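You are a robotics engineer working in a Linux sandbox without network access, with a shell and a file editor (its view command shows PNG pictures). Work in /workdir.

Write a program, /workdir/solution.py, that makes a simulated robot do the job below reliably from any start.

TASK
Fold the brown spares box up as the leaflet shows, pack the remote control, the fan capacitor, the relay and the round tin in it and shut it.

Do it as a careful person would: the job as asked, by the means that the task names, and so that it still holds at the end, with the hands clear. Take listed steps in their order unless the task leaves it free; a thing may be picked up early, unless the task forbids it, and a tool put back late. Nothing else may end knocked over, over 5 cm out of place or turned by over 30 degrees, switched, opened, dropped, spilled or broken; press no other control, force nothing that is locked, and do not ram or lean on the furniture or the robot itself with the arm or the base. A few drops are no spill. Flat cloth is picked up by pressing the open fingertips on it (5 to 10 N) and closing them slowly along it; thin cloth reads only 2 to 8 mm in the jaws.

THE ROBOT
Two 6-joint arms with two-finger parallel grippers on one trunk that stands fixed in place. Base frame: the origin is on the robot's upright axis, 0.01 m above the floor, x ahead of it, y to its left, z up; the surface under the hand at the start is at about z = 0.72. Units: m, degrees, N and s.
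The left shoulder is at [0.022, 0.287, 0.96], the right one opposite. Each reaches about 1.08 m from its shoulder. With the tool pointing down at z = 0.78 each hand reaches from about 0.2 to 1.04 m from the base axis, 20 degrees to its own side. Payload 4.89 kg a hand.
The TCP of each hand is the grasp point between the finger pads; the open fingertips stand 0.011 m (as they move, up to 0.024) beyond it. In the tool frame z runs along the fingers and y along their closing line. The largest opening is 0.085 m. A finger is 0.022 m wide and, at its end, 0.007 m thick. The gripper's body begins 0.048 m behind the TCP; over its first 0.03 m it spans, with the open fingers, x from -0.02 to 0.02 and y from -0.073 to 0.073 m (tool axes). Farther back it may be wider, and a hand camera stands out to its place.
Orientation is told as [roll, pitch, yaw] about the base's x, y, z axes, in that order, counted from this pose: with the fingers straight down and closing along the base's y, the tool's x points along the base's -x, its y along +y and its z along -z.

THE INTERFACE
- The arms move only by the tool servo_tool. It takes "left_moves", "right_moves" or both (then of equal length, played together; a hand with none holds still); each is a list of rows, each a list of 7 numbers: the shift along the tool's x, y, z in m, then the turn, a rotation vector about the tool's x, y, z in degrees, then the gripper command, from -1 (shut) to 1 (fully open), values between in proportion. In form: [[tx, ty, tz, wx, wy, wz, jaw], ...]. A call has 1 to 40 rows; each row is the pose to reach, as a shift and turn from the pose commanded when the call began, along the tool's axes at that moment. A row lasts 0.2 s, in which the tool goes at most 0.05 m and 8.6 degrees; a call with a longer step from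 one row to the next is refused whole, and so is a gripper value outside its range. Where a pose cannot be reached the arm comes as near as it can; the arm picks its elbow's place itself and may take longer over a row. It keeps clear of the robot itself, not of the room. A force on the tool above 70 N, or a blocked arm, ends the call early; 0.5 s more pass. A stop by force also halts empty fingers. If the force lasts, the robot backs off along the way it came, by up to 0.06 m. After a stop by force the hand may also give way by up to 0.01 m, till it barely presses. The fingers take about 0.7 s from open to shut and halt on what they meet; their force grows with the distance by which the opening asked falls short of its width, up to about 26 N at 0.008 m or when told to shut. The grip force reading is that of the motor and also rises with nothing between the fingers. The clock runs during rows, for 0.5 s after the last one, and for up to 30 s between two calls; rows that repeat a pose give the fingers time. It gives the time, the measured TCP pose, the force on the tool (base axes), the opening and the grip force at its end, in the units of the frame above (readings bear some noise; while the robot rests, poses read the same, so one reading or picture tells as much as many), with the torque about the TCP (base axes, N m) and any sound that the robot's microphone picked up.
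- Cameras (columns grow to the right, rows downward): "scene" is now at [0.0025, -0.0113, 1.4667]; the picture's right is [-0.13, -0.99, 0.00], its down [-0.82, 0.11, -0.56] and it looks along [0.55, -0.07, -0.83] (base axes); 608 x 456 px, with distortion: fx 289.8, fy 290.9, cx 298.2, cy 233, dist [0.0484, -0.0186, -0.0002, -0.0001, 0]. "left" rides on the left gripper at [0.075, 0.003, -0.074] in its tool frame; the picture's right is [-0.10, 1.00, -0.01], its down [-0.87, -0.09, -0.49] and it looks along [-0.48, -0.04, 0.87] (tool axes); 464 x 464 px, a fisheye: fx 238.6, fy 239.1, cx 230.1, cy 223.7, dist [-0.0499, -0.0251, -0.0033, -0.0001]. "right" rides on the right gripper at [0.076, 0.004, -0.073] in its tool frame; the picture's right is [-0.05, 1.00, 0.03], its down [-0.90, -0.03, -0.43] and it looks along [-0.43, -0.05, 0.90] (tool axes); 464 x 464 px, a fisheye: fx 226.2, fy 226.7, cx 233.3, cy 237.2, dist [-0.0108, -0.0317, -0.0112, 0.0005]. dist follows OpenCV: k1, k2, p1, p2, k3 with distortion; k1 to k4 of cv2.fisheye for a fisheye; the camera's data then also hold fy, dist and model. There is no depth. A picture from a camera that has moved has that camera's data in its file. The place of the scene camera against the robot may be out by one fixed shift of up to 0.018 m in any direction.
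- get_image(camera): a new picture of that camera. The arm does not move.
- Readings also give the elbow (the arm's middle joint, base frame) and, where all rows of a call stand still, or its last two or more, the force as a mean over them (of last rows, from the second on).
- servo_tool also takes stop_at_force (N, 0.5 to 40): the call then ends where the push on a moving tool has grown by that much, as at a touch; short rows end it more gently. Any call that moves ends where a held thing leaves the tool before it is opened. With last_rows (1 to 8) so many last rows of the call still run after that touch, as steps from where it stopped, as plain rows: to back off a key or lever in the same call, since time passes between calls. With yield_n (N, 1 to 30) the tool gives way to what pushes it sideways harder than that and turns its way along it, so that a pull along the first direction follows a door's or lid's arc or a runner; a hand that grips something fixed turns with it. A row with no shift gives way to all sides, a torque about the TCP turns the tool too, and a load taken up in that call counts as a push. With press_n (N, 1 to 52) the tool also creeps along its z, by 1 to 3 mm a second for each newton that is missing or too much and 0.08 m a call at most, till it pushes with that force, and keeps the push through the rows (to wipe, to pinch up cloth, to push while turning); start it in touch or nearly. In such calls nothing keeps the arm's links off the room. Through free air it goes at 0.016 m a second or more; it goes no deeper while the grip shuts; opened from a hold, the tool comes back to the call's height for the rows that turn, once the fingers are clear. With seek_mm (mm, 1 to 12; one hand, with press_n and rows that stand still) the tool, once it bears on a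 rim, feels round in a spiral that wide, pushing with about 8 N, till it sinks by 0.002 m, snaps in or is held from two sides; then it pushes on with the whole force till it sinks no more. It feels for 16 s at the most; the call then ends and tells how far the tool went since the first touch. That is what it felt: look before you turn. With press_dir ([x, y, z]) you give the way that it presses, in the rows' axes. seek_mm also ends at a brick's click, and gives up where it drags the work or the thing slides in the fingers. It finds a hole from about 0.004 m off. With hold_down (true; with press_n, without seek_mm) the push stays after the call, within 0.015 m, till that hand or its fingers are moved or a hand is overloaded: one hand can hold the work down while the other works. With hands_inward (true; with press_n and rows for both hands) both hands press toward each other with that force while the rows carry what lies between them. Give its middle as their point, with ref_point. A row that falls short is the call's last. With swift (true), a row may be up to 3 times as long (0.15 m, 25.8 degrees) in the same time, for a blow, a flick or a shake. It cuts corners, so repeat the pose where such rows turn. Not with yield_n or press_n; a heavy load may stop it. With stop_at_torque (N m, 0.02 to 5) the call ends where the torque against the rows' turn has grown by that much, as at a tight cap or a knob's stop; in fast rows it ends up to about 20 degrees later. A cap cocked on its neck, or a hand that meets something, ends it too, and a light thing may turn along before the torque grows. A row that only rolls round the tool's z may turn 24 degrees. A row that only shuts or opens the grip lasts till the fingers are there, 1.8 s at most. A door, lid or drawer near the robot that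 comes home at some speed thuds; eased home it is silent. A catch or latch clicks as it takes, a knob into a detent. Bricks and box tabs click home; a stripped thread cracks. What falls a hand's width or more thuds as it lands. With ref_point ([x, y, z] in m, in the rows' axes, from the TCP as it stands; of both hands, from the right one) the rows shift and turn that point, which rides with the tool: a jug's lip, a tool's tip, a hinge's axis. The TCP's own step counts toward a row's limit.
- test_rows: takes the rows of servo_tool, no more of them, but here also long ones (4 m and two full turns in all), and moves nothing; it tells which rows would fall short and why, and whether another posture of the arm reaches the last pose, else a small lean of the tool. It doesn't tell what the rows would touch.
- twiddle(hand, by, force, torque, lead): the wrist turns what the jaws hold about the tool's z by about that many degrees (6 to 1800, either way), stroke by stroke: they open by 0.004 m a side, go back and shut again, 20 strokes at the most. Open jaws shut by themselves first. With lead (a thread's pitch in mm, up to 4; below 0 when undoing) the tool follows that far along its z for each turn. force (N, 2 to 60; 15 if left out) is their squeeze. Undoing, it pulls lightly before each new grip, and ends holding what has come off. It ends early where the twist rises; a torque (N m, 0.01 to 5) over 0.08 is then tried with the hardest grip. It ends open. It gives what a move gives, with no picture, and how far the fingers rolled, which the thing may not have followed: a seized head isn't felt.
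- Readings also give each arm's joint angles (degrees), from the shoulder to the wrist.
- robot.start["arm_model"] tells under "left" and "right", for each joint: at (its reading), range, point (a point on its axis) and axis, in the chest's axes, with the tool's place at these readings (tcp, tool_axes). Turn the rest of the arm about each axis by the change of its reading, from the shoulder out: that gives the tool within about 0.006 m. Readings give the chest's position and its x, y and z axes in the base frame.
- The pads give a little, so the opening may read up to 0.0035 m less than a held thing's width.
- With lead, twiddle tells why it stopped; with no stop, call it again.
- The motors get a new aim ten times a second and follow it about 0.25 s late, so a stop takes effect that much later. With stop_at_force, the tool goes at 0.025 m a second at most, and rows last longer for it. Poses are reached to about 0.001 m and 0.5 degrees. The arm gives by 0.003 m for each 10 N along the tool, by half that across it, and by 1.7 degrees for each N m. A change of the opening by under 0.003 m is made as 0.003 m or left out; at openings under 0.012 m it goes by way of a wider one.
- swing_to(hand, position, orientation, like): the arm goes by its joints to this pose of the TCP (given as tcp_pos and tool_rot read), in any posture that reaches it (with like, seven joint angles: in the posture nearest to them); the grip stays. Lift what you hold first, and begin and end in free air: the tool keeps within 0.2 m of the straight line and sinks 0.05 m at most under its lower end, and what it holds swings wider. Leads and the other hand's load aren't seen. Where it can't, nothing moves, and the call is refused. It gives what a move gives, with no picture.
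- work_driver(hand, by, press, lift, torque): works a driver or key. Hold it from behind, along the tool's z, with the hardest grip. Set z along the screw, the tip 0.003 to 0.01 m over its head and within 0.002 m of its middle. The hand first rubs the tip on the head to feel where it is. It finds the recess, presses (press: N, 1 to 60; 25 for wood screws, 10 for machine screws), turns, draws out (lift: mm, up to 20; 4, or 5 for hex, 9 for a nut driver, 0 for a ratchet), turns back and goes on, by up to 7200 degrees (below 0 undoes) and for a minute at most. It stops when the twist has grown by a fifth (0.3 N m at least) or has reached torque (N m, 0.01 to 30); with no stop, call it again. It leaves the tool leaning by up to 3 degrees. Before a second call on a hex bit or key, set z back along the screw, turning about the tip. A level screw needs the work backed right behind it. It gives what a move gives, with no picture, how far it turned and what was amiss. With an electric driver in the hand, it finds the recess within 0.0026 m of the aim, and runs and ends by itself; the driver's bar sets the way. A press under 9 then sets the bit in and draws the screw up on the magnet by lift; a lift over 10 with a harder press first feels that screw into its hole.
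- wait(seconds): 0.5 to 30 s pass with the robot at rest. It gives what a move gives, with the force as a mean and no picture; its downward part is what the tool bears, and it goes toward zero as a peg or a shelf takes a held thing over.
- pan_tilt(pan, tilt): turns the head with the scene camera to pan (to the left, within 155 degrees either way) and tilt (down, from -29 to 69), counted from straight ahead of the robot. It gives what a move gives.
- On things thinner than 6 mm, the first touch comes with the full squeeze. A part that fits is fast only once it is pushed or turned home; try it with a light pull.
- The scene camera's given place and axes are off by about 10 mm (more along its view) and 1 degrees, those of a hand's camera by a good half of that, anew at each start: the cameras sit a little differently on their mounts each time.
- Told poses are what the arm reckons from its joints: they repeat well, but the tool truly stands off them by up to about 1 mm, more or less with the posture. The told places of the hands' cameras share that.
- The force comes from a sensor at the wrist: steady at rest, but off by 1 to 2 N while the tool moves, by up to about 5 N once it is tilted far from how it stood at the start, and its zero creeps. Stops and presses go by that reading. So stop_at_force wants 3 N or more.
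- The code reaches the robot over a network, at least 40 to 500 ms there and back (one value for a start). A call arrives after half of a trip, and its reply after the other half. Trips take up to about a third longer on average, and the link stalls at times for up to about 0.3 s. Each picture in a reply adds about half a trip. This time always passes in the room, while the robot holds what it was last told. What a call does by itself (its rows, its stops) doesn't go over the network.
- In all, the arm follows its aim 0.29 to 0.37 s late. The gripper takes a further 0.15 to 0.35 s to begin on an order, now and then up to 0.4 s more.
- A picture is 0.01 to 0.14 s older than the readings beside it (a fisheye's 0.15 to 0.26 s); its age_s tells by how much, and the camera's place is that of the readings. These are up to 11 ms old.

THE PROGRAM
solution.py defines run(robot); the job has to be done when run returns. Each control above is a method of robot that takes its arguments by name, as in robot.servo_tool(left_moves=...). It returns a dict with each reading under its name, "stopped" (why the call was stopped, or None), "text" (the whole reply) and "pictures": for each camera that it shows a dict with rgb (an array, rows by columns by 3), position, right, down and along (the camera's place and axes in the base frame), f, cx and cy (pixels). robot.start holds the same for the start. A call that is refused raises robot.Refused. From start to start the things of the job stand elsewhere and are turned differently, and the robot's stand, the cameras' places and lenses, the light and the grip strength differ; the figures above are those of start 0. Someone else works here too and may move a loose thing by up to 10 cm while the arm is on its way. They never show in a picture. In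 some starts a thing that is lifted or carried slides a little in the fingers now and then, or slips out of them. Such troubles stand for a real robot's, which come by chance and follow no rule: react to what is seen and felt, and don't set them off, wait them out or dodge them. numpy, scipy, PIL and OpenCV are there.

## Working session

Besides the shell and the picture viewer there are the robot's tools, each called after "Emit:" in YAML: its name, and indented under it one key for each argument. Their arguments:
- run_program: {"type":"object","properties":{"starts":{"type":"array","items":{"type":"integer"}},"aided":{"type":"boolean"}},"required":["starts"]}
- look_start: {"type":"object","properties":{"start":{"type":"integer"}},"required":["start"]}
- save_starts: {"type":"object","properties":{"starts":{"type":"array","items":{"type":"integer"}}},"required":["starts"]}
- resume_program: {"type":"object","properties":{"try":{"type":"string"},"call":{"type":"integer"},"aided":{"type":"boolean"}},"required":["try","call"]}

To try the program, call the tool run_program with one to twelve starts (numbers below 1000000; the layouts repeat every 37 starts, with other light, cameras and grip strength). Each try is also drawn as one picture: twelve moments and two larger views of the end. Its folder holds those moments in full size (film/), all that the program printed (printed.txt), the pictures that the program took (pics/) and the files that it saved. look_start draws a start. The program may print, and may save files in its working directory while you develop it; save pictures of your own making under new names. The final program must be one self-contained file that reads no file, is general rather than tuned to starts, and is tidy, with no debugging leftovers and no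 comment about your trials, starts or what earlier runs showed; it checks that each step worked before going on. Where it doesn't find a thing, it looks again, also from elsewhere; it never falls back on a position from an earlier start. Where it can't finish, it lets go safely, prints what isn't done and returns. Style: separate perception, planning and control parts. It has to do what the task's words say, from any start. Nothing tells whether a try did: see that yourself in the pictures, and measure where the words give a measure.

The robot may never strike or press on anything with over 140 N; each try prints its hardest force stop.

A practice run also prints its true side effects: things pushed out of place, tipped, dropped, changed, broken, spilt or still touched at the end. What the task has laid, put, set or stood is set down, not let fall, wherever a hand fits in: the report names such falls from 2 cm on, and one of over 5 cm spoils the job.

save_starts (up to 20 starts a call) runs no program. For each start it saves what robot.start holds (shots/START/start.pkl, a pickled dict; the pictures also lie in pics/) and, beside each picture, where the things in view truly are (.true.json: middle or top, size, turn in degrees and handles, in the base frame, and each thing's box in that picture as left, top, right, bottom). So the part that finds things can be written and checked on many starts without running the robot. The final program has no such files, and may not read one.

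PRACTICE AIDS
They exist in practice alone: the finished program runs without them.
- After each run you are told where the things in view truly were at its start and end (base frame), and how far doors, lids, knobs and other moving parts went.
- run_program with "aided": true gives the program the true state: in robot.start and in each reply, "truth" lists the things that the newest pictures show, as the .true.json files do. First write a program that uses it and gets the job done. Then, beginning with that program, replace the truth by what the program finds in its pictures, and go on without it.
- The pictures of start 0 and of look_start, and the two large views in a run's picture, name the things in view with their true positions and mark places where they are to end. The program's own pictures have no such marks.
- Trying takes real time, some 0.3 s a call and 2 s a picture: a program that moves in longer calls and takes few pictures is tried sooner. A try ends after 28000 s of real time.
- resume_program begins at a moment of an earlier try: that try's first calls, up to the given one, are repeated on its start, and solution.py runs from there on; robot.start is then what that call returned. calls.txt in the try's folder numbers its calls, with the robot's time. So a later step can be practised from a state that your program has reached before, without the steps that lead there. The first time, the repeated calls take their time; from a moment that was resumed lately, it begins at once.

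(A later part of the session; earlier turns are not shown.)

```bash
cd /workdir && cat src/3_strokes.py src/4_planner.py
```

```text
# ======================================================================================
# Planning: strokes, as lists of moves of one hand in the box frame
# ======================================================================================

SKIM_HEIGHT, GRASP_HEIGHT = 0.7, 9.0
WALL_MIDDLE, WALL_FRONT, WALL_TOP = -68.2, -73.0, 56.4
UPPER_EDGE = (FINGER_HALF_WIDTH, 0)
ALONG_LID = axes(0, 90, 90)


class Move(NamedTuple):
    """Poses to pass at a speed (mm/s), a pause after them, and the crease angles by then.

    A move that gauges ends pressed on flat card; the height felt there corrects the moves after it.
    """
    poses: list
    speed: float = 60.0
    dwell: float = 0.0
    folds: dict = {}
    gauges: bool = False


def lowest(pose):
    """The height of the lowest corner of the fingertips."""
    pads = placed(hand_balls(round(pose.w))[0], pose)
    return (pads[:, 2] - pads[:, 3]).min()


def standing(x, y, z, R, opening=0):
    """The hand with its fingertips over a place and their lowest corner at a height."""
    pose = tip_at((x, y, 0), R, opening)
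    return pose.shifted(z=z - lowest(pose))


def gauging(x, y, R):
    """Feel the card's height, so that the fingertips can then skim the table without dragging on it."""
    above = standing(x, y, CARD + 7, R)
    return [Move([above]), Move([standing(x, y, CARD - 3.5, R)], 25, 0.5, gauges=True), Move([above])]


def touching(box, name, spot, R):
    """The shut hand on a panel's outer face, with its fingertips over a spot of the panel."""
    panel = box.panel(name)
    pads = placed(hand_balls(0)[0], tip_at((*spot, 0), panel.R.T @ R))
    over = (pads[:, :2] @ EDGE_LINES[name][:, :2].T + EDGE_LINES[name][:, 2]).max(1) < pads[:, 3]
    return tip_at(panel((*spot, -pads[over, 2:].sum(1).max())), R)


def base_hold(y, R):
    return [Move([standing(0, y, CARD + 4, R)])]


def wall_grip(R, x=0.0, y=WALL_MIDDLE):
    pose = standing(x, y, CARD + 4, R, 9)
    return [Move([pose.jaws(30)]), Move([pose.jaws(0)])]


LOW_HOLDS = {hand: [base_hold(-45 * sign, axes(sign * (roll - toward), lean, -sign * toward))
                    for lean in (50, 40) for toward in (90, 110, 70, 55) for roll in (0, 25, 50, -50)]
             for hand, sign in SIGN.items()}
BACK_HOLDS = [base_hold(45, axes(yaw, lean, toward))
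              for lean in (25, 35, 12) for toward in (150, 120, 90, 60) for yaw in (-30, -90, 30)]
WALL_GRIPS = [wall_grip(axes(yaw, lean, 180)) for lean in (0, 15, -15, 30) for yaw in (180, 0)]
SIDE_GRIPS = {f"{side}_side": [wall_grip(axes(yaw, lean, 90), sign * HALF_WIDTH, 0)
                               for lean in (0, 25, -25) for yaw in (90, -90)] for side, sign in SIGN.items()}


def grips(box):
    """The ways to take the box by a wall that stands."""
    sides = [grip for name, options in SIDE_GRIPS.items() if box[name] > 75 for grip in options]
    return WALL_GRIPS + sides if box.locked else sides


def side_strokes(box, side, hand):
    """Lift a side by friction on its edge, then push it far over so that it stays upright."""
    name, sign = f"{side}_side", SIGN[side]
    ears = dict.fromkeys((f"{side}_front_ear", f"{side}_back_ear"), -12)

    def at(radius, height):
        pose = tip_at((sign * (HALF_WIDTH + radius), y, 0), R, spot=(sign * FINGER_HALF_WIDTH, 0))
        return pose.shifted(z=height - lowest(pose))

    def lift(start, end, height):
        edge, radius = WALL * cos(start), WALL - 7
        arc = [at(radius * cos(a), height + radius * (sin(a) - sin(start))) for a in steps(start, end, 3.8)]
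        return [Move([at(edge + 7, 12), at(edge + 6, 4)], 40),
                Move([at(edge + 3, height), at(radius * cos(start), height)], 10, folds={name: start}),
                Move(arc, folds={name: end})]

    def push(angles):
        return [touching(box.changed(**{name: a}), name, (sign * 138, y), R) for a in angles]

    for along, y, across in itertools.product((0, 8), SIGN[hand] * np.array([-10, -30, 10]), (0, 4, 8)):
        R = turn(X, SIGN[hand] * along) @ axes(0, sign * across, 180)
        if box[name] > 50:
            moves = [Move(push(steps(box[name] - 25, 70, 10)) or push([65]))]
        elif box[name] > 6:
            moves = lift(box[name], 60, 2.5)
        else:
            moves = gauging(sign * 125, y, R) + lift(0, 26, SKIM_HEIGHT) + lift(4.3, 60, SKIM_HEIGHT + 0.5)
        yield moves + [Move(push(steps(70, 150, 10)), 50, 10, {name: 150}),
                       Move(push(steps(150, 70, 10)), folds={name: 85, **ears})]


def ear_strokes(box, name):
    """Push an ear far round its upright crease, so that it stays square."""
    front = "front" in name
    spot = (SIGN[name.split("_")[0]] * (110 if front else 126), -108 if front else 110)
    if front:
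        styles = [axes(-90 + roll, lean, -90) for lean in (25, 35, 45) for roll in (0, 15, 30)]
    else:
        styles = [axes(yaw, lean, toward) for lean in (15, 30) for toward in (100, 130, 70) for yaw in (-90, 90)]

    def push(angles):
        return [touching(box.changed(**{name: a}), name, spot, R) for a in angles]

    start, end = box[name] - 18, 148 if front else 155
    for R in styles:
        yield [Move(push([start])), Move(push(steps(start, end, 10)), 50, 4, {name: end}),
               Move(push(steps(end, 65, 10)), folds={name: 90})]


def front_wall_strokes(box):
    """Lift the front panels by their edge, get the fingers under them and push the wall upright."""
    def at(radius, angle, lean=-2, rise=-1.5):
        place = (x, -HALF_DEPTH - radius * cos(angle), rise + radius * sin(angle))
        return tip_at(place, axes(yaw, lean, -90), spot=UPPER_EDGE)

    for yaw, x in itertools.product((-90, -80), (0, -20)):
        seize = [Move([at(118, 0, rise=8), at(117, 0, rise=4)], 50),
                 Move([at(radius, 0, rise=SKIM_HEIGHT) for radius in (114, 107.5)], 8)]
        loosen = [Move([at(107.5, a) for a in steps(0, 32, 2)]), Move([at(108, 10)], 50)]
        scoop = [at(107.5, 2), at(107.5, 4)] + [at(107.5 - 0.4 * a, 4 + a, 4.5 * a) for a in range(1, 11)]
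        if box["front_wall"] > 18:
            moves = [Move([at(135, 9, 45), at(100, 12, 45)])]
        else:
            moves = gauging(x, -160, seize[0].poses[0].R) + seize + loosen + seize + [Move(scoop)]
        upright = [at(65, 70, 45), at(45, 75, 45), at(41.5, 88, 45), at(41.5, 90.7, 45)]
        yield moves + [Move([at(96, 22, 45), at(88, 30, 45)], 15),
                       Move([at(86, a, 45) for a in steps(30, 65, 5)], folds={"front_wall": 65}),
                       Move(upright, 30, 4, {"front_wall": 90}),
                       Move([at(70, 30, 45), at(110, 22, 45)], 40, folds={"front_wall": 50})]


def roll_strokes(yaw):
    """One finger stands the front wall up, the other rolls its top over and the inner wall down."""
    def at(wall, rolled, lean, slack=0):
        inner = Box(front_wall=wall, wall_top=min(rolled, 90), inner_wall=max(0, rolled - 90)).panel("inner_wall")
        across, outward = np.array([0, cos(lean), sin(lean)]), -inner.R[:, 2]
        finger = inner((0, -INNER_START - 35, 0)) + outward * max(0, -FINGER_THICKNESS * outward @ across)
        opening = min(wall - 15, 58) if rolled < 80 else (finger[1] - WALL_FRONT) / across[1] + slack
        return tip_at(finger - across * opening / 2, axes(yaw, lean, -90), opening)

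    def slanted(poses):
        lift = FINGER_HALF_WIDTH * abs(sin(slant))
        return [tip_at(pose.backed(lift).tip, pose.R @ turn(Y, -slant * cos(yaw)), pose.w) for pose in poses]

    paths = [[at(a, 0, 60 - a / 3) for a in range(45, 91, 5)]]
    paths += [[at(90, a + more, 30, 4) for more in (10, 20, 30)] for a in (0, 30, 60)]
    paths += [[at(90, a + more, np.interp(a + more, (110, 170), (30, 0))) for more in (5, 10, 15)]
              for a in range(90, 165, 15)]
    squeeze = [tip_at((0, WALL_FRONT + max(w, 9.7) / 2, 20), axes(yaw), w) for w in (20, 15, 10, 0)]
    for slant in (0, 12, -12, 24):
        yield ([Move(slanted([at(45, 0, 45).shifted(y=-30)]))] + [Move(slanted(path), 100, folds=ROLLED) for path in paths]
               + [Move(slanted(squeeze), 10, folds=ROLLED)])


ROLLED = dict.fromkeys(("left_side", "right_side", "left_front_ear", "right_front_ear", "front_wall", "wall_top",
                        "inner_wall"), 89.6)


def tab_strokes(yaw):
    """Loosen and squeeze the rolled wall low down, so that its tabs find their slots."""
    for lean in (0, 15, -15, 30, -30):
        pose = tip_at((0, WALL_MIDDLE, 14), axes(yaw, lean, 180), 9)
        yield [Move([pose.jaws(opening)], 15, folds=ROLLED) for opening in (14, 0, 14)]


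def top_holds(yaw):
    """Fingertips across the top of the rolled wall, by choice on the side away from the other hand's camera."""
    return [[Move([standing(sign * x, -65.5, WALL_TOP + 7, axes(90 - sign * aside + roll, lean, 90 - sign * aside))],
                  folds=ROLLED)]
            for sign in (cos(yaw), -cos(yaw)) for aside in (90, 70, 50, 30, 10) for lean in (35, 25) for x in (65, 78)
            for roll in (90, -90, 0)]


def back_wall_strokes(box):
    """Get under the flap of the tipped box, and swing it with lid and back wall up past upright."""
    def at(angle):
        return touching(box.changed(back_wall=angle), "flap", spot, R)

    for (toward, spot), roll in itertools.product(((165, (-66, 276)), (135, (-64, 288)), (100, (-50, 290))),
                                                  (35, 90, -35, -90)):
        R = axes(toward + roll, 52, toward)
        under = at(0).shifted(z=12.5 - at(0).tip[2])
        yield [Move([under.shifted(45 * cos(toward), 45 * sin(toward))]), Move([under], 50, folds={"back_wall": 15}),
               Move([at(a) for a in steps(10, 98, 4)], 75, 5, {"back_wall": 98}),
               Move([at(a) for a in steps(98, 36, 5)], 100, folds={"back_wall": 42}),
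               Move([at(36).shifted(50 * cos(toward), 50 * sin(toward))], folds={"back_wall": 42})]


def pinch_stroke(box, name, spot, R, end, dwell):
    """Take a panel by its faces, turn it about its crease and bring it back to where it will rest."""
    def at(angle, back, opening):
        return box.changed(**{name: angle}).panel(name)(tip_at((*spot, CARD / 2), R, opening).backed(back))

    start, rest = box[name], 0.56 * end
    return [Move([at(start, 55, 30)]), Move([at(start, 0, 30), at(start, 0, 12)]), Move([at(start, 0, 12).jaws(0)]),
            Move([at(a, 0, 0) for a in steps(start, end, 6)], dwell=dwell, folds={name: end}),
            Move([at(a, 0, 0) for a in steps(end, rest, 7)], folds={name: rest}),
            Move([at(rest, 0, 0).jaws(25)]), Move([at(rest, 55, 25)])]


def wing_strokes(box, side):
    spot = (SIGN[side] * 123, LID_START + 93)
    return [pinch_stroke(box, f"{side}_wing", spot, turn(Z, -SIGN[side] * aside) @ ALONG_LID @ turn(Z, flip), 110, 0.5)
            for aside in (0, 20, 40) for flip in (0, 180)]


def wing_squeezes(box, side):
    """With one finger behind the lid, plough a half folded wing nearly flat, so that it stays square."""
    name, sign = f"{side}_wing", SIGN[side]

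    def at(inward, above, below, back=0):
        R = turn(Z, -sign * np.interp(inward, (-25, 35), (5, 34))) @ ALONG_LID
        opening = above + CARD / 2 + below
        place = (sign * (WING_START - inward), LID_START + 96 + back, opening / 2 - below)
        pose = tip_at(place, R, opening, (sign * FINGER_HALF_WIDTH, 0))
        return box.panel("lid")(pose._replace(R=R @ turn(Z, flip)))

    for flip in (0, 180):
        plough = [at(-20, 30, 6), at(-9, 34, 6), at(0, 35, 6), at(12, 33, 4)]
        yield [Move([at(-34, 30, 6, 40), at(-34, 30, 6)]), Move(plough, 25, folds={name: 112}),
               Move([at(22, 27, 2), at(29, 20, 0)], 25, folds={name: 146}),
               Move([at(34, 11, 0)], 25, 6, {name: 162}),
               Move([at(30, 40, 3), at(-20, 42, 4), at(-20, 42, 4, 40)], 50, folds={name: 92})]


def flap_strokes(box):
    return [pinch_stroke(box, "flap", (x, LID_END + 28), turn(Z, aside) @ ALONG_LID @ turn(Z, flip), 112, 3)
            for aside, x in ((45, -10), (30, -10), (60, -10), (-30, 10), (-45, 10)) for flip in (0, 180)]


def lid_strokes(box):
    """Push the lid up and over; then one finger backs the back wall while the other presses it down."""
    def behind(wall, lid, along, lean, clear=0):
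        opening = np.interp(wall, (55, 90), (20, 80))
        place = box.changed(back_wall=wall, lid=lid).panel("lid")((0, LID_START + along, -clear))
        edge = opening / 2 + (FINGER_THICKNESS if lean < 180 - wall - lid else 0)
        return flipped(tip_at(place, axes(0, lean, 90), opening, (0, -edge)))

    def astride(lid, along=72):
        place = box.changed(back_wall=90, lid=lid).panel("lid")((0, LID_START + along, 0))
        return flipped(tip_at(place, axes(0, np.degrees(np.arccos((74 - place[1]) / 80)), 90), 80, (0, -40)))

    def flipped(pose):
        return pose._replace(R=pose.R @ turn(Z, flip))

    start = box["back_wall"]
    for lean, flip in itertools.product((78, 60), (0, 180)):
        rise = [behind(start + (90 - start) * f, 14.4 * f, 115 - 34 * f, lean + (70 - lean) * f)
                for f in np.linspace(0, 1, 13)]
        over = [behind(90, a, np.interp(a, (15, 40), (81, 72)), np.interp(a, (15, 65), (70, 32)))
                for a in range(20, 61, 5)]
        yield [Move([behind(start, 0, 115, lean, 20).shifted(y=45), behind(start, 0, 115, lean, 20)]),
               Move(rise, 75, folds={"back_wall": 90, "lid": 15}), Move(over + [astride(67)], 40, folds={"lid": 67}),
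               Move([astride(a) for a in (69, 71, 73, 75)], 10, folds={"lid": 75}),
               Move([astride(a, 70) for a in (78, 81, 84, 87)], 15, folds={"lid": 87, "flap": 90}),
               Move([astride(a, 70) for a in range(88, 93)], 5, 0.5, {"lid": 92}),
               Move([astride(92, 70).shifted(y=12, z=40)], 50)]


def tuck_strokes(box):
    """Stand before the box while its lid is pushed over, then push the flap in behind the front wall."""
    def at(place):
        return tip_at(place, axes(-90, 45, -90), 70, UPPER_EDGE)

    def on_flap(lid, flap, along):
        return at(box.changed(back_wall=90, lid=lid, flap=flap).panel("flap")((0, LID_END + along, 0)))

    before, stop = at((0, WALL_FRONT - 25, 45)), at((0, WALL_FRONT - 0.5, 45))
    tuck = [on_flap(69, 109, 26), on_flap(71, 108, 23), on_flap(73, 106, 20), on_flap(75, 104, 17)]
    return [[Move([before, stop], 25), Move([before, on_flap(67, 35, 29)]),
             Move([on_flap(67, a, 28) for a in range(50, 111, 5)], 25), Move(tuck, 10),
             Move([tuck[-1].shifted(y=-35), before], 50)]]


def grasps(name, item, others):
    """Ways to take an item from above: the room that the fingers have, the pose there and the pose in the box."""
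    kind = ITEMS[name]
    turns, offsets = range(0, 180, 15 if kind.round else 90), (0, 13, -13) if item.size[1] > MAX_OPENING else (0,)
    for yaw, offset, flip, play in itertools.product(turns, offsets, (0, 180), (12, 7)):
        across_pins = yaw > 0 and not kind.round
        width = item.size[1] + 2 * kind.pins if across_pins else item.size[0]
        if width + play < MAX_OPENING:
            pick = item.frame(tip_at((0, offset, GRASP_HEIGHT - item.size[2] / 2), axes(yaw - 90 + flip), width))
            balls = placed(np.vstack(hand_balls(round(width + play))), pick)
            room = min([item_clearance(*other, balls) for other in others] + [play / 2, 1 if across_pins else play])
            for way in (1, -1):
                x, y = kind.slot
                put = tip_at((x - way * offset, y, CARD + GRASP_HEIGHT), axes(90 - 90 * way + flip), width)
                yield room, pick.jaws(width + play), put


def item_clearance(name, item, balls):
    if ITEMS[name].round:
        return item._replace(size=item.size * Z).clearance(balls) - item.size[0] / 2
    return item.grown(Y * ITEMS[name].pins).clearance(balls)


def looking(eye, target):
    """The poses, rolled all round, in which a hand's camera sees a target from an eye."""
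    for yaw in range(0, 360, 30):
        R = turn(swing(axes(yaw) @ CLEAR_SIGHT, unit(target - eye)), 1) @ axes(yaw)
        yield Pose(eye - R @ CAMERA_PLACE, R, MAX_OPENING)


# ======================================================================================
# Planning: where the box has to stand, which strokes fit, and the ways between them
# ======================================================================================

ARM_GAP, CARD_GAP, SAFE_HEIGHT, VIEW_DISTANCE = 5.0, 16.0, 80.0, 180.0
PARKING = {LEFT: (370,), RIGHT: (-370, -550, -730)}
DETOURS = [Z * rise for rise in (0, 60, 140, 230)] + [
    (aside * cos(way), aside * sin(way), rise)
    for aside in (50, 120, 220) for rise in (20, 90, 200) for way in range(0, 360, 45)]


def clears_card(box, stroke):
    """Whether only the pads meet the card at the end of each move."""
    for move in stroke:
        box = box.changed(**move.folds)
        pose = box.frame(move.poses[-1])
        if box.clearance(placed(hand_balls(max(round(pose.w), 4))[1], pose)) < -2:
            return False
    return True


def edge_shifts(box, eye, names):
    """The rays from an eye to the box's edges, and how visibly each edge shifts with each named value."""
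    points = box.rim()
    rays, distances = unit(points - eye), np.linalg.norm(points - eye, axis=1)
    across = unit(np.cross(rays, box.rim(np.cross(EDGE_OUTWARD, Z)) - points))
    across *= np.sign((across * (box.rim(EDGE_OUTWARD) - points)).sum(1))[:, None]
    beyond = np.min([box.depth(eye, unit(points + across * out - eye)) for out in (3, 8)], 0)
    contrast = np.where(np.isinf(beyond), 1, 0.4 * (beyond > distances + 8))
    shifts = [((box.changed(**{name: box[name] + 1}).rim() - points) * across).sum(1) for name in names]
    return rays, np.transpose(shifts * contrast * np.minimum(1, 250 / distances))


def remoteness(place, other):
    """About how far the corners of the base move between two places of the box."""
    return np.linalg.norm(place.frame.o - other.frame.o) + 1.2 * abs(place["yaw"] - other["yaw"])


def slide_path(box, place):
    """The boxes on the way from one place to another."""
    return [box.changed(**{key: box[key] + (place[key] - box[key]) * share for key in ("x", "y", "yaw")})
            for share in steps(0, 1, 0.125)]


def within_reach(hand, pose):
    """A pose, shifted toward or away from the shoulder as far as the arm needs."""
    for _ in range(6):
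        arm = Arm(hand, pose)
        shift = max(0, 22 - arm.near_slack) - max(0, 12 - arm.far_slack)
        if abs(shift) < 1:
            break
        pose = pose.shifted(*arm.outward * shift)
    return pose


def glide(hand, start, goal):
    """Poses toward a goal, in which the wrist's last joint turns evenly."""
    first_roll, last_roll = Arm(hand, start).roll, Arm(hand, goal).roll
    shift, tilt = goal.p - start.p, swing(start.R[:, 2], goal.R[:, 2])
    poses = []
    for share in steps(0, 1, 1 / max(np.linalg.norm(shift) / 15, abs(last_roll - first_roll) / 8,
                                     np.linalg.norm(tilt) / 6, 1)):
        pose = within_reach(hand, Pose(start.p + shift * share, turn(tilt, share) @ start.R, goal.w))
        excess = first_roll + (last_roll - first_roll) * share - Arm(hand, pose).roll
        poses.append(pose._replace(R=pose.R @ turn(Z, SIGN[hand] * excess)))
    return poses[:-1] + [goal]


class Planner:
    """Keeps arms and box within reach, clear of each other and clear of what else is on the table."""

    def __init__(self, home, leaflet, tray):
        self.home, self.table, self.tray = home, home["z"], tray
        unsurveyed = Block(home.frame(Frame(np.array([300.0, 650.0, 85.0]), np.eye(3))), np.array([600, 600, 170]))
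        self.obstacles = [leaflet.grown(12), unsurveyed]
        self.loaded_tray = [tray.grown((4, 4, 16))] if tray else []
        corners = np.array([(x, y, -1) for x in (-1, 1) for y in (-1, 1)]) / 2
        feet = [home.frame(corners * (2 * HALF_WIDTH, 2 * LID_START, 0)), home.frame([(0, LID_END, 0)]),
                *(block.frame(corners * block.size) for block in (leaflet, tray) if block)]
        self.known_table = cv2.convexHull(np.float32(np.vstack(feet)[:, :2]))

    def slack(self, arm, over_tray=False):
        """How far an arm is from the nearest of its limits and of the obstacles."""
        blocks = self.obstacles + ([] if over_tray else self.loaded_tray)
        return min(arm.far_slack - 8, arm.near_slack - 15, 170 - abs(arm.roll),
                   (arm.body[:, 2] - arm.body[:, 3]).min() - self.table - 2,
                   *(block.clearance(arm.balls) for block in blocks))

    def swept(self, hand, stroke, place):
        """Balls round all that an arm sweeps in a stroke, or None where it can't make the stroke."""
        balls = []
        for pose in (pose for move in stroke for pose in move.poses[:-1:4] + move.poses[-1:]):
            arm = Arm(hand, place.frame(pose))
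            if self.slack(arm) < 0:
                return None
            balls.append(arm.body)
        return np.vstack(balls)

    def pair(self, place, options):
        """One stroke for each hand, out of their options, such that the arms keep apart; or None."""
        (hand, strokes), (other, other_strokes) = options.items()
        other_swept = functools.cache(lambda number: self.swept(other, other_strokes[number], place))
        for stroke in strokes:
            balls = self.swept(hand, stroke, place)
            for number in range(0 if balls is None else len(other_strokes)):
                if other_swept(number) is not None and gap(balls, other_swept(number)) > ARM_GAP:
                    return {hand: stroke, other: other_strokes[number]}
        return None

    def box_clearance(self, box):
        rim = np.insert(box.rim(), 3, 0, 1)
        return np.array([block.clearance(rim) for block in self.obstacles + self.loaded_tray])

    def places(self, box):
        """Where the box stands, then the places near its first one that it can slide to, nearest first."""
        yield box
        yaws = self.home["yaw"] + np.arange(-45, 76, 15) if grips(box) else [box["yaw"]]
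        middles = self.home.frame(grid((-120, 121), (-180, 101), 0, 20)).reshape(-1, 3)
        places = [box.changed(x=x, y=y, yaw=yaw) for x, y, _ in middles for yaw in yaws
                  if cv2.pointPolygonTest(self.known_table, (x, y), True) > 55]
        least = np.minimum(self.box_clearance(box) - 1, 0)
        for place in sorted(places, key=lambda place: remoteness(place, box) + remoteness(place, self.home) / 2):
            if all((self.box_clearance(passed) >= least).all() for passed in slide_path(box, place)[::-3]):
                yield place

    def stage(self, box, ways):
        """The nearest place for the box at which one of some ways to do a step fits, and its pairs of strokes.

        A way is a list of phases; a phase gives each hand the strokes that it may choose from.
        """
        ways = [[{hand: [stroke for stroke in strokes if clears_card(box, stroke)] for hand, strokes in phase.items()}
                 for phase in way] for way in ways]
        for place in self.places(box):
            for way in ways:
                pairs = list(itertools.takewhile(bool, (self.pair(place, phase) for phase in way)))
                if len(pairs) == len(way):
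                    return place, pairs
        raise Failed("the hands can't get at the box")

    def carrying_hold(self, hand, holds, box, place):
        """The first of some holds that a hand can keep while the box slides to a place, or None."""
        path = [box, *slide_path(box, place)]
        for hold in holds:
            rolls = [Arm(hand, passed.frame(hold[-1].poses[-1])).roll for passed in path]
            if (np.ptp(rolls) < 180 and clears_card(box, hold[:1])
                    and all(self.swept(hand, hold, passed) is not None for passed in path)):
                return hold
        return None

    def free_looks(self, hand, eye, target, box, other_arm):
        """The poses, with their arms, in which a hand has room to look from an eye at a target."""
        for pose in looking(eye, target):
            arm = Arm(hand, pose)
            if self.slack(arm) > 0 and min(box.clearance(arm.balls), gap(arm.balls, other_arm.balls)) > 15:
                yield pose, arm

    def viewpoint(self, hand, eye, target, roll, box, other_arm):
        """A pose that looks at a target from as near an eye as the arm allows, its wrist nearest to a roll."""
        outward = unit((eye - SHOULDER[hand]) * (1, 1, 0))
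        for shift in (0, -30, 30, -60, 60, -100, 100, -150, 150):
            looks = list(self.free_looks(hand, eye + outward * shift, target, box, other_arm))
            if looks:
                return min(looks, key=lambda look: abs(look[1].roll - roll))[0]
        return None

    def best_viewpoints(self, hand, now, box, creases, other_arm):
        """Poses that show the box's place and some creases, the most telling first and all well apart."""
        rim, roll, ranked = box.rim(), Arm(hand, now).roll, []
        target = np.mean([rim.mean(0)] + [rim[edges_beyond(name)].mean(0) for name in creases], 0)
        height = max(rim[:, 2].max() - self.table, WALL) + VIEW_DISTANCE
        for eye in box.frame(grid((-210, 131), (-280, 281), height, 80)).reshape(-1, 3):
            rays, shifts = edge_shifts(box, eye, ("x", "y", "yaw", *creases))
            for pose, arm in self.free_looks(hand, eye, target, box, other_arm):
                balls = np.vstack([arm.balls, other_arm.balls])
                seen = (rays @ pose.R @ CAMERA_AXIS > cos(48)) & ~hidden(eye, rays, balls)
                variance = np.trace(np.linalg.inv(shifts[seen].T @ shifts[seen] + 0.01 * np.eye(shifts.shape[1])))
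                effort = np.linalg.norm(pose.p - now.p) + 3 * abs(arm.roll - roll)
                ranked.append((np.log(variance) + effort / 2500, eye, pose))
        while ranked:
            _, eye, pose = min(ranked, key=lambda option: option[0])
            ranked = [option for option in ranked if np.linalg.norm(option[1] - eye) > 100]
            yield pose

    def transfer(self, box, options):
        """The nearest place for the box at which a hand can make one of some grasps; that hand and the grasp."""
        def reaches(hand, pose):
            return all(self.slack(Arm(hand, pose.shifted(z=rise)), True) > 0 for rise in (0, SAFE_HEIGHT))

        options = [(hand, pick, put) for hand in (RIGHT, LEFT) for _, pick, put in options if reaches(hand, pick)]
        for place in self.places(box):
            fitting = [(abs(Arm(hand, pick).roll - Arm(hand, place.frame(put)).roll) + 400 * (hand == LEFT), hand, pick, put)
                       for hand, pick, put in options if reaches(hand, place.frame(put))]
            if fitting:
                return place, *min(fitting, key=lambda option: option[0])[1:]
        raise Failed("no hand reaches both the item and the box")

    def parking(self, hand, other_poses):
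        """A pose high up on a hand's own side of the work, well clear of some poses of the other hand."""
        def room(pose):
            return min([gap(Arm(hand, pose).body, Arm(OTHER[hand], other).body) for other in other_poses] + [120])

        return max((within_reach(hand, Pose(self.home.frame((-80, y, 290)), axes(), 0)) for y in PARKING[hand]), key=room)

    def route(self, hand, start, goal, box, other_arm):
        """A free way up from a start and across to a goal, or to above a low one; or None."""
        def has_room(arm):
            return min(self.slack(arm, True), gap(arm.balls, other_arm.balls)) > -4

        def free(pose):
            arm, from_ends = Arm(hand, pose), min(np.linalg.norm(pose.p - end.p) for end in (start, goal))
            return has_room(arm) and box.clearance(arm.balls) > min(CARD_GAP, from_ends / 5 - 2)

        def ways_out(end):
            rises = steps(0, max(0, self.table + SAFE_HEIGHT - end.tip[2]), 10)
            lift = (within_reach(hand, end.shifted(z=rise)) for rise in rises)
            *_, top = end, *itertools.takewhile(lambda pose: has_room(Arm(hand, pose)), lift)
            for detour in DETOURS:
                poses = glide(hand, top, within_reach(hand, top.shifted(*detour)))
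                if all(map(free, poses)):
                    yield [top] + poses

        for out, back in zip(ways_out(start), ways_out(goal)):
            across = glide(hand, out[-1], back[-1])
            if all(map(free, across)):
                return out + across + back[::-1]
        return None
```

```bash
cd /workdir && cat src/5_control.py src/6_job.py
```

```text
# ======================================================================================
# Control
# ======================================================================================

ROW_TIME, ROW_TURN, CALL_ROWS, CALL_TURN = 0.2, 8.0, 40, 150.0


class Slipped(Failed):
    """A carried item left the fingers."""


def blend(pose, other, share):
    return Pose(pose.p + (other.p - pose.p) * share, pose.R @ turn(turn_between(pose.R, other.R), share), other.w)


def in_rows(stations, speed, flowing):
    """Spreads stations, each a pose for every moving hand, over rows; flowing rows may pass them by."""
    lengths = [max(max(np.linalg.norm(after[hand].p - pose.p) / (speed * ROW_TIME),
                       np.linalg.norm(turn_between(pose.R, after[hand].R)) / ROW_TURN, 1e-3)
                   for hand, pose in before.items()) for before, after in zip(stations, stations[1:])]
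    times = np.cumsum([0, *(lengths if flowing else np.ceil(lengths))])
    rows = []
    for at in np.interp(steps(0, times[-1], 1), times, range(len(times))):
        leg = int(np.ceil(at - 1e-6)) - 1
        rows.append({hand: blend(pose, stations[leg + 1][hand], at - leg) for hand, pose in stations[leg].items()})
    return rows


class Hands:
    """Moves the two hands through poses in the base frame and takes their pictures."""

    def __init__(self, robot):
        self.robot, self.reading, self.clicks = robot, robot.start, 0
        self.aim = {hand: self.measured(hand) for hand in HANDS}
        self.mounts = {camera: np.zeros(6) for camera in (*HANDS, "scene")}
        self.pressing, self.carrying = set(), False

    def measured(self, hand):
        R = Rotation.from_euler("xyz", self.reading[f"{hand}_tool_rot"], degrees=True).as_matrix() @ DOWN
        opening = np.clip(self.reading[f"{hand}_grip_width"] * 1000, 0, MAX_OPENING)
        return Pose(np.array(self.reading[f"{hand}_tcp_pos"]) * 1000, R, opening)

    def arm(self, hand):
        return Arm(hand, self.measured(hand))

    def aim_as_measured(self, *hands):
        for hand in hands:
            self.aim[hand] = self.measured(hand).jaws(self.aim[hand].w)

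    def row(self, hand, pose):
        aim = self.aim[hand]
        jaw = np.clip(2 * pose.w / MAX_OPENING - 1, -1, 1)
        return [float(value) for value in (*aim.R.T @ (pose.p - aim.p) / 1000, *turn_between(aim.R, pose.R), jaw)]

    def play(self, paths, speed=60.0, still=1, flowing=False, **options):
        """Moves hands through equally many poses each. Tells whether a stop_at_force ended it."""
        stations = [{hand: self.aim[hand] for hand in paths}] + [dict(zip(paths, at)) for at in zip(*paths.values())]
        rows = in_rows(stations, speed, flowing) + stations[-1:] * still
        while rows:
            call = list(itertools.takewhile(
                lambda row: all(np.linalg.norm(self.row(*item)[3:6]) < CALL_TURN for item in row.items()),
                rows[:CALL_ROWS]))
            moves = {f"{hand}_moves": [self.row(hand, row[hand]) for row in call] for hand in paths}
            self.reading = self.robot.servo_tool(**moves, **options)
            text, done = self.reading["text"], len(call)
            self.clicks += "".join(re.findall(r"heard:.*", text)).count("click")
            self.aim.update(call[-1])
            if self.reading["stopped"] or "out of reach" in text:
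                self.aim_as_measured(*HANDS)
                if "left the tool" not in text:
                    if "stop_at_force" in options and self.reading["stopped"]:
                        return True
                    raise Failed(self.reading["stopped"] or "a pose was out of reach")
                if self.carrying:
                    self.carrying = False
                    raise Slipped("the item slipped out of the fingers")
                done = int((re.findall(r"stopped in row (\d+)", text) or [done])[0])
            rows = rows[done:]
        return False

    def follow(self, hand, route):
        """Flies along a route through free air and comes to rest."""
        self.play({hand: route[:1]}, 120, still=0)
        self.play({hand: route[1:]}, 220, still=2, flowing=True)
        self.aim_as_measured(hand)

    def grip(self, hand, opening):
        self.play({hand: [self.aim[hand].jaws(opening)]})

    def press(self, hand, force, path=None):
        """Bears down with a force, along a path if one is given, and keeps it up afterwards."""
        self.play({hand: path or [self.aim[hand]]}, 40, still=5, press_n=force, hold_down=True,
                  press_dir=[float(value) for value in -self.aim[hand].R[2]])
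        self.aim_as_measured(hand)
        self.pressing.add(hand)

    def ease(self, hand):
        """Ends a press, but stays in touch."""
        if hand in self.pressing:
            self.press(hand, 2)
            self.pressing.remove(hand)

    def wait(self, seconds):
        self.reading = self.robot.wait(seconds=seconds)

    def view(self, camera):
        self.wait(0.5)
        picture = self.robot.get_image(camera=camera)["pictures"][camera]
        return View(picture, np.vstack([self.arm(hand).balls for hand in HANDS]), self.mounts[camera])


# ======================================================================================
# The job
# ======================================================================================

ATTEMPTS, LOOKS, TOUCH = 3, 3, 4.0
SURVEY = {LEFT: (((-50, 110, 290), -60), ((-30, 50, 280), 60), ((-190, 200, 230), 0)),
          RIGHT: (((-20, -90, 280), 60), ((-40, -120, 270), -60), ((-110, -260, 240), 0))}


def require(condition, trouble):
    if not condition:
        raise Failed(trouble)


class Worker:
    """The skills that the steps share: seeing the box, holding it, sliding it and making strokes."""

    def __init__(self, robot):
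        self.hands = Hands(robot)
        self.box = self.planner = None
        self.holds, self.items, self.packed = {}, {}, []

    def travel(self, hand, goal, may_park=True):
        """Takes a hand to a pose; the other one makes way unless it holds the box."""
        other, start = OTHER[hand], self.hands.measured(hand).jaws(self.hands.aim[hand].w)
        has_room = gap(Arm(hand, goal).body, self.hands.arm(other).body) > -ARM_GAP
        route = has_room and self.planner.route(hand, start, goal, self.box, self.hands.arm(other))
        if not route:
            require(may_park and other not in self.holds, f"the {hand} hand has no free way")
            self.travel(other, self.planner.parking(other, [start, goal]), False)
            return self.travel(hand, goal, False)
        self.hands.follow(hand, route)
        if np.linalg.norm(route[-1].p - goal.p) > 1:
            self.hands.play({hand: [goal]})

    def make_way(self, hand, *other_poses):
        """Parks a hand, unless it holds the box."""
        parking = self.planner.parking(hand, [self.hands.aim[OTHER[hand]], *other_poses])
        if hand not in self.holds and np.linalg.norm(self.hands.aim[hand].p - parking.p) > 30:
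            self.travel(hand, parking)

    def perform(self, **strokes):
        """Makes the moves of one hand, or of both together."""
        rise = 0.0
        for moves in zip(*strokes.values()):
            paths = {hand: [self.box.frame(pose.shifted(z=rise)) for pose in move.poses]
                     for hand, move in zip(strokes, moves)}
            self.hands.play(paths, moves[0].speed)
            self.box = self.box.changed(**moves[0].folds)
            if moves[0].dwell:
                self.hands.wait(moves[0].dwell)
            if moves[0].gauges:
                rise = lowest(self.hands.measured(*strokes)) - self.box["z"] - CARD

    def stroke(self, hand, moves):
        self.travel(hand, self.box.frame(moves[0].poses[0]))
        self.perform(**{hand: moves})

    def view_from(self, hand, eye, target, roll=None):
        """A picture from about an eye point, or None where the hand can't get there."""
        self.make_way(OTHER[hand])
        roll = self.hands.arm(hand).roll if roll is None else roll
        pose = self.planner.viewpoint(hand, eye, target, roll, self.box, self.hands.arm(OTHER[hand]))
        if pose is None:
            return None
        self.travel(hand, pose)
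        return self.hands.view(hand)

    def sightings(self, hand, *unknown):
        """Looks at the box from one side after another; yields each time its place and the creases are seen."""
        loose = [name for name in PANELS if abs(self.box[name]) > 2 and not (self.box.locked and name in ROLLED)]
        self.make_way(OTHER[hand])
        poses = self.planner.best_viewpoints(hand, self.hands.aim[hand], self.box, unknown, self.hands.arm(OTHER[hand]))
        for pose in itertools.islice(poses, LOOKS):
            self.travel(hand, pose)
            found = locate(self.box, self.hands.view(hand), loose, unknown)
            if found:
                self.box = found
                yield found

    def look(self, hand):
        require(any(self.sightings(hand)), "the box is not to be seen")

    def let_go(self, *hands):
        for hand in hands:
            hold = self.holds.pop(hand, None)
            if hold:
                self.hands.ease(hand)
                if hold[0].poses[0].w:
                    self.hands.grip(hand, hold[0].poses[0].w)
                self.hands.play({hand: [self.hands.aim[hand].shifted(z=15)]})

    def take_hold(self, hand, hold):
        """Sets a hand on the box, without bearing down yet."""
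        self.let_go(hand)
        self.stroke(hand, hold)
        self.holds[hand] = hold

    def slide(self, place):
        """Slides the box to a place: by a wall once one stands, till then with fingertips pressed on it."""
        for hand in (RIGHT, LEFT):
            hold = self.planner.carrying_hold(hand, grips(self.box) or LOW_HOLDS[hand], self.box, place)
            if hold:
                break
        require(hold, "the box can't be slid")
        self.let_go(*HANDS)
        self.make_way(OTHER[hand])
        self.take_hold(hand, hold)
        if grips(self.box):
            self.hands.play({hand: [passed.frame(hold[-1].poses[-1]) for passed in slide_path(self.box, place)]}, 50)
        else:
            self.hands.press(hand, 14)
            self.hands.press(hand, 14, [self.hands.aim[hand].shifted(*place.frame.o - self.box.frame.o)])
        self.box = place

    def prepare(self, force, *ways):
        """Brings the box to where a way fits and holds it down there. Gives the working hand and the strokes.

        The first phase of a way names the working hand first and the holding one second.
        """
        for phase, *_ in ways:
            _, holder = phase
            phase[holder] = sorted(phase[holder], key=lambda hold: hold is not self.holds.get(holder))
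        place, (pair, *later) = self.planner.stage(self.box, ways)
        (worker, moves), (holder, hold) = pair.items()
        if place is not self.box or self.holds.get(holder) is not hold:
            if place is not self.box:
                self.slide(place)
            self.let_go(worker)
            if self.holds.get(holder) is not hold:
                self.take_hold(holder, hold)
            self.hands.press(holder, force)
            self.look(worker)
            require(remoteness(self.box, place) < 15, "the box isn't where it was expected")
        return worker, moves, *later

    def withdraw(self):
        """Lets go of the box and backs both hands off."""
        for hand in sorted(HANDS, key=self.holds.__contains__):
            self.hands.aim_as_measured(hand)
            self.let_go(hand)
            self.hands.grip(hand, max(self.hands.aim[hand].w, self.hands.measured(hand).w + 8))
            self.hands.play({hand: [within_reach(hand, self.hands.aim[hand].backed(70))]}, 40)


class Job(Worker):
    """The steps, in the leaflet's order. Each raises Failed unless it is seen or felt to have worked."""

    def steps(self):
        def both(label, step):
            return [(label.format(side), functools.partial(step, side)) for side in (RIGHT, LEFT)]

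        return [("find the blank", self.survey),
                *both("fold up the {} side", self.fold_side),
                *both("fold in the {} front ear", self.fold_front_ear),
                ("fold up the front wall", self.fold_front_wall),
                ("roll the front wall over and lock it", self.lock_front_wall),
                *both("fold in the {} back ear", self.fold_back_ear),
                ("fold up the back wall", self.fold_back_wall),
                *both("fold in the lid's {} wing", self.fold_wing),
                ("fold in the lid's flap", self.fold_flap),
                *((f"pack the {name}", functools.partial(self.pack, name)) for name in ITEMS),
                ("shut the box", self.shut)]

    def glance(self):
        """Finds blank and leaflet roughly, turning the head where they are not in sight."""
        views = [self.hands.view(camera) for camera in (LEFT, RIGHT, "scene")]
        matches = [find_blank(view, TABLE_GUESS) for view in views]
        for pan in (35, -35, 0):
            if max(score for score, _ in matches) < 0.45:
                self.hands.robot.pan_tilt(pan=pan, tilt=50)
                views.append(self.hands.view("scene"))
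                matches.append(find_blank(views[-1], TABLE_GUESS))
        (score, box), view = max(zip(matches, views), key=lambda match: match[0][0] + 0.1 * match[1].fisheye)
        require(score > 0.4, "the blank is not to be seen")
        self.box, _ = fit(box, [view], dict(x=20, y=20, z=20, yaw=5))
        self.planner = Planner(self.box, find_leaflet(views, self.box), None)
        return views

    def survey(self):
        """Measures the blank from several sides, which also shows how the cameras truly sit."""
        overviews = self.glance()
        views = [self.view_from(hand, *self.box.frame([eye, (0, -SIGN[hand] * 40, 0)]), roll)
                 for hand in HANDS for eye, roll in SURVEY[hand]]
        views = [view for view in views if view]
        mounts = [self.hands.mounts[hand] for hand in HANDS]
        box, shares = fit(search_box(self.box, views[0]), views, dict(x=20, y=20, z=20, yaw=5), mounts, (20, 10, 5, 3, 3))
        require(min(shares) > 0.5, "the pictures of the blank don't agree")
        fit(box, overviews[2:], {}, [self.hands.mounts["scene"]], (20, 10, 5, 3))
        views += overviews
        self.box, self.planner = box, Planner(box, find_leaflet(views, box), find_tray(views, box))

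    def check_fold(self, hand, name, least):
        require(any(box[name] >= least for box in self.sightings(hand, name)), "the fold isn't seen to have stayed")

    def fold(self, name, least, force, *ways):
        hand, moves = self.prepare(force, *ways)
        self.stroke(hand, moves)
        self.check_fold(hand, name, least)

    def fold_side(self, side):
        self.fold(f"{side}_side", 78, 40, *([{hand: side_strokes(self.box, side, hand), holder: LOW_HOLDS[holder]}]
                                            for hand, holder in OTHER.items()))

    def fold_front_ear(self, side):
        name = f"{side}_front_ear"
        self.fold(name, 72, 30, [{RIGHT: ear_strokes(self.box, name), LEFT: BACK_HOLDS}])

    def fold_front_wall(self):
        self.fold("front_wall", 42, 30, [{RIGHT: front_wall_strokes(self.box), LEFT: BACK_HOLDS}])

    def lock_front_wall(self):
        _, roll, lock = self.prepare(30, *([{RIGHT: roll_strokes(yaw), LEFT: BACK_HOLDS},
                                            {RIGHT: tab_strokes(yaw), LEFT: top_holds(yaw)}] for yaw in (180, 0)))
        self.hands.clicks, tabs = 0, lock[RIGHT]
        self.stroke(RIGHT, roll)
        self.holds[RIGHT] = wall_grip(tabs[0].poses[0].R)
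        self.hands.grip(RIGHT, tabs[0].poses[0].w)
        self.perform(right=tabs[:2])
        self.take_hold(LEFT, lock[LEFT])
        self.hands.press(LEFT, 38)
        for _ in range(4):
            self.perform(right=tabs)
            if self.hands.clicks >= 2:
                break
        self.let_go(LEFT, RIGHT)
        self.check_fold(RIGHT, "front_wall", 84)
        self.box = self.box.changed(**ROLLED, locked=True)

    def fold_back_ear(self, side):
        name = f"{side}_back_ear"
        self.fold(name, 80, 25, [{LEFT: ear_strokes(self.box, name), RIGHT: WALL_GRIPS}])

    def fold_back_wall(self):
        _, moves = self.prepare(25, [{LEFT: back_wall_strokes(self.box), RIGHT: WALL_GRIPS}])
        self.travel(LEFT, self.box.frame(moves[0].poses[0].shifted(z=10)))
        self.hands.ease(RIGHT)
        level = self.hands.aim[RIGHT]
        edge = self.box.frame((0, WALL_FRONT, 0))
        tipping = [Frame.about(edge, self.box.frame.R[:, 0], angle)(level) for angle in range(0, 9, 2)]
        self.hands.play({RIGHT: tipping})
        self.perform(left=moves[:2])
        self.hands.play({RIGHT: tipping[::-1]})
        self.hands.press(RIGHT, 25)
        self.perform(left=moves[2:])
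        self.check_fold(LEFT, "back_wall", 35)

    def fold_wing(self, side):
        name = f"{side}_wing"
        if self.box[name] < 45:
            self.fold(name, 45, 25, [{LEFT: wing_strokes(self.box, side), RIGHT: WALL_GRIPS}])
        self.fold(name, 88, 25, [{LEFT: wing_squeezes(self.box, side), RIGHT: WALL_GRIPS}])

    def fold_flap(self):
        self.fold("flap", 50, 25, [{LEFT: flap_strokes(self.box), RIGHT: WALL_GRIPS}])

    def search_items(self):
        """Finds the items still to be packed in pictures from all round the tray."""
        require(self.planner.tray, "the tray is not to be seen")
        middle = self.planner.tray.frame.o
        views = [self.view_from(RIGHT, middle + (110 * cos(way), 110 * sin(way), 230), middle) for way in (90, 0, -90, 180)]
        wanted = [name for name in ITEMS if name not in self.packed]
        self.items = find_items([view for view in views if view], wanted, self.planner.tray)
        require(self.items, "no item is to be seen")

    def next_grasps(self):
        """The first item that has room for the fingers, and its roomiest grasps."""
        options = {name: list(grasps(name, item, [other for other in self.items.items() if other[0] != name]))
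                   for name, item in self.items.items()}
        rooms = {name: max(room for room, _, _ in options[name]) for name in options}
        name = max(rooms, key=lambda name: min(rooms[name], 3))
        return name, [option for option in options[name] if option[0] > rooms[name] - 1]

    def pick_up(self, hand, name, pick):
        """Takes an item, if it still lies where it was seen. Gives the pose in which it was taken."""
        self.travel(hand, pick.backed(SAFE_HEIGHT - 10).jaws(MAX_OPENING))
        item = confirm_item(self.hands.view(hand), name, self.items[name])
        require(item, f"the {name} isn't where it was")
        pick = item.frame(self.items[name].frame.inverse()(pick))
        self.hands.play({hand: [pick.backed(25)]}, still=2)
        require(not self.hands.play({hand: [pick]}, stop_at_force=TOUCH), "a finger met something")
        self.hands.grip(hand, 0)
        require(5 < pick.w - self.hands.measured(hand).w < 26, "the fingers didn't close on it")
        return pick

    def set_down(self, hand, pose):
        """Lowers a carried item until it touches. Lets go of it if that is near a pose, and tells so."""
        self.travel(hand, pose.backed(SAFE_HEIGHT - 10).jaws(0))
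        self.hands.play({hand: [pose.backed(-4).jaws(0)]}, 20, stop_at_force=TOUCH)
        landed = self.hands.measured(hand).p[2] < pose.p[2] + 12
        if landed:
            self.hands.carrying = False
            self.hands.grip(hand, self.hands.measured(hand).w + 8)
        self.hands.play({hand: [self.hands.aim[hand].backed(30)]})
        return landed

    def pack_one(self):
        self.let_go(*HANDS)
        self.look(RIGHT)
        if not self.items:
            self.search_items()
        name, options = self.next_grasps()
        place, hand, pick, put = self.planner.transfer(self.box, options)
        if place is not self.box:
            self.slide(place)
            self.let_go(*HANDS)
            self.look(hand)
        self.make_way(OTHER[hand], pick, self.box.frame(put))
        pick = self.pick_up(hand, name, pick)
        self.hands.carrying = True
        if not self.set_down(hand, self.box.frame(put)):
            self.set_down(hand, pick)
            raise Failed("something is in the way in the box")
        self.packed.append(name)
        del self.items[name]

    def pack(self, name):
        try:
            while name not in self.packed:
                self.pack_one()
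        except Failed:
            self.items = {}
            raise

    def shut(self):
        place, (pair,) = self.planner.stage(self.box, [[{LEFT: lid_strokes(self.box), RIGHT: tuck_strokes(self.box)}]])
        if place is not self.box:
            self.slide(place)
        self.let_go(*HANDS)
        self.look(LEFT)
        lid, tuck = pair[LEFT], pair[RIGHT]
        self.stroke(RIGHT, tuck[:1])
        self.stroke(LEFT, lid[:3])
        self.perform(right=tuck[1:3])
        self.perform(left=lid[3:4], right=tuck[3:4])
        self.perform(right=tuck[4:])
        self.perform(left=lid[4:])
        self.check_fold(RIGHT, "lid", 86)


def attempt(job, label, step):
    """Tries a step until it has worked. Tells whether it has."""
    for _ in range(ATTEMPTS):
        try:
            step()
            return True
        except (Failed, job.hands.robot.Refused) as trouble:
            print(f"{label}: {trouble}")
            with contextlib.suppress(Failed, job.hands.robot.Refused):
                job.withdraw()
    return False


def run(robot):
    job = Job(robot)
    left_to_do = job.steps()
    while left_to_do and attempt(job, *left_to_do[0]):
        del left_to_do[0]
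    print("Not done: " + "; ".join(label for label, _ in left_to_do) if left_to_do else "The box is packed and shut.")
```

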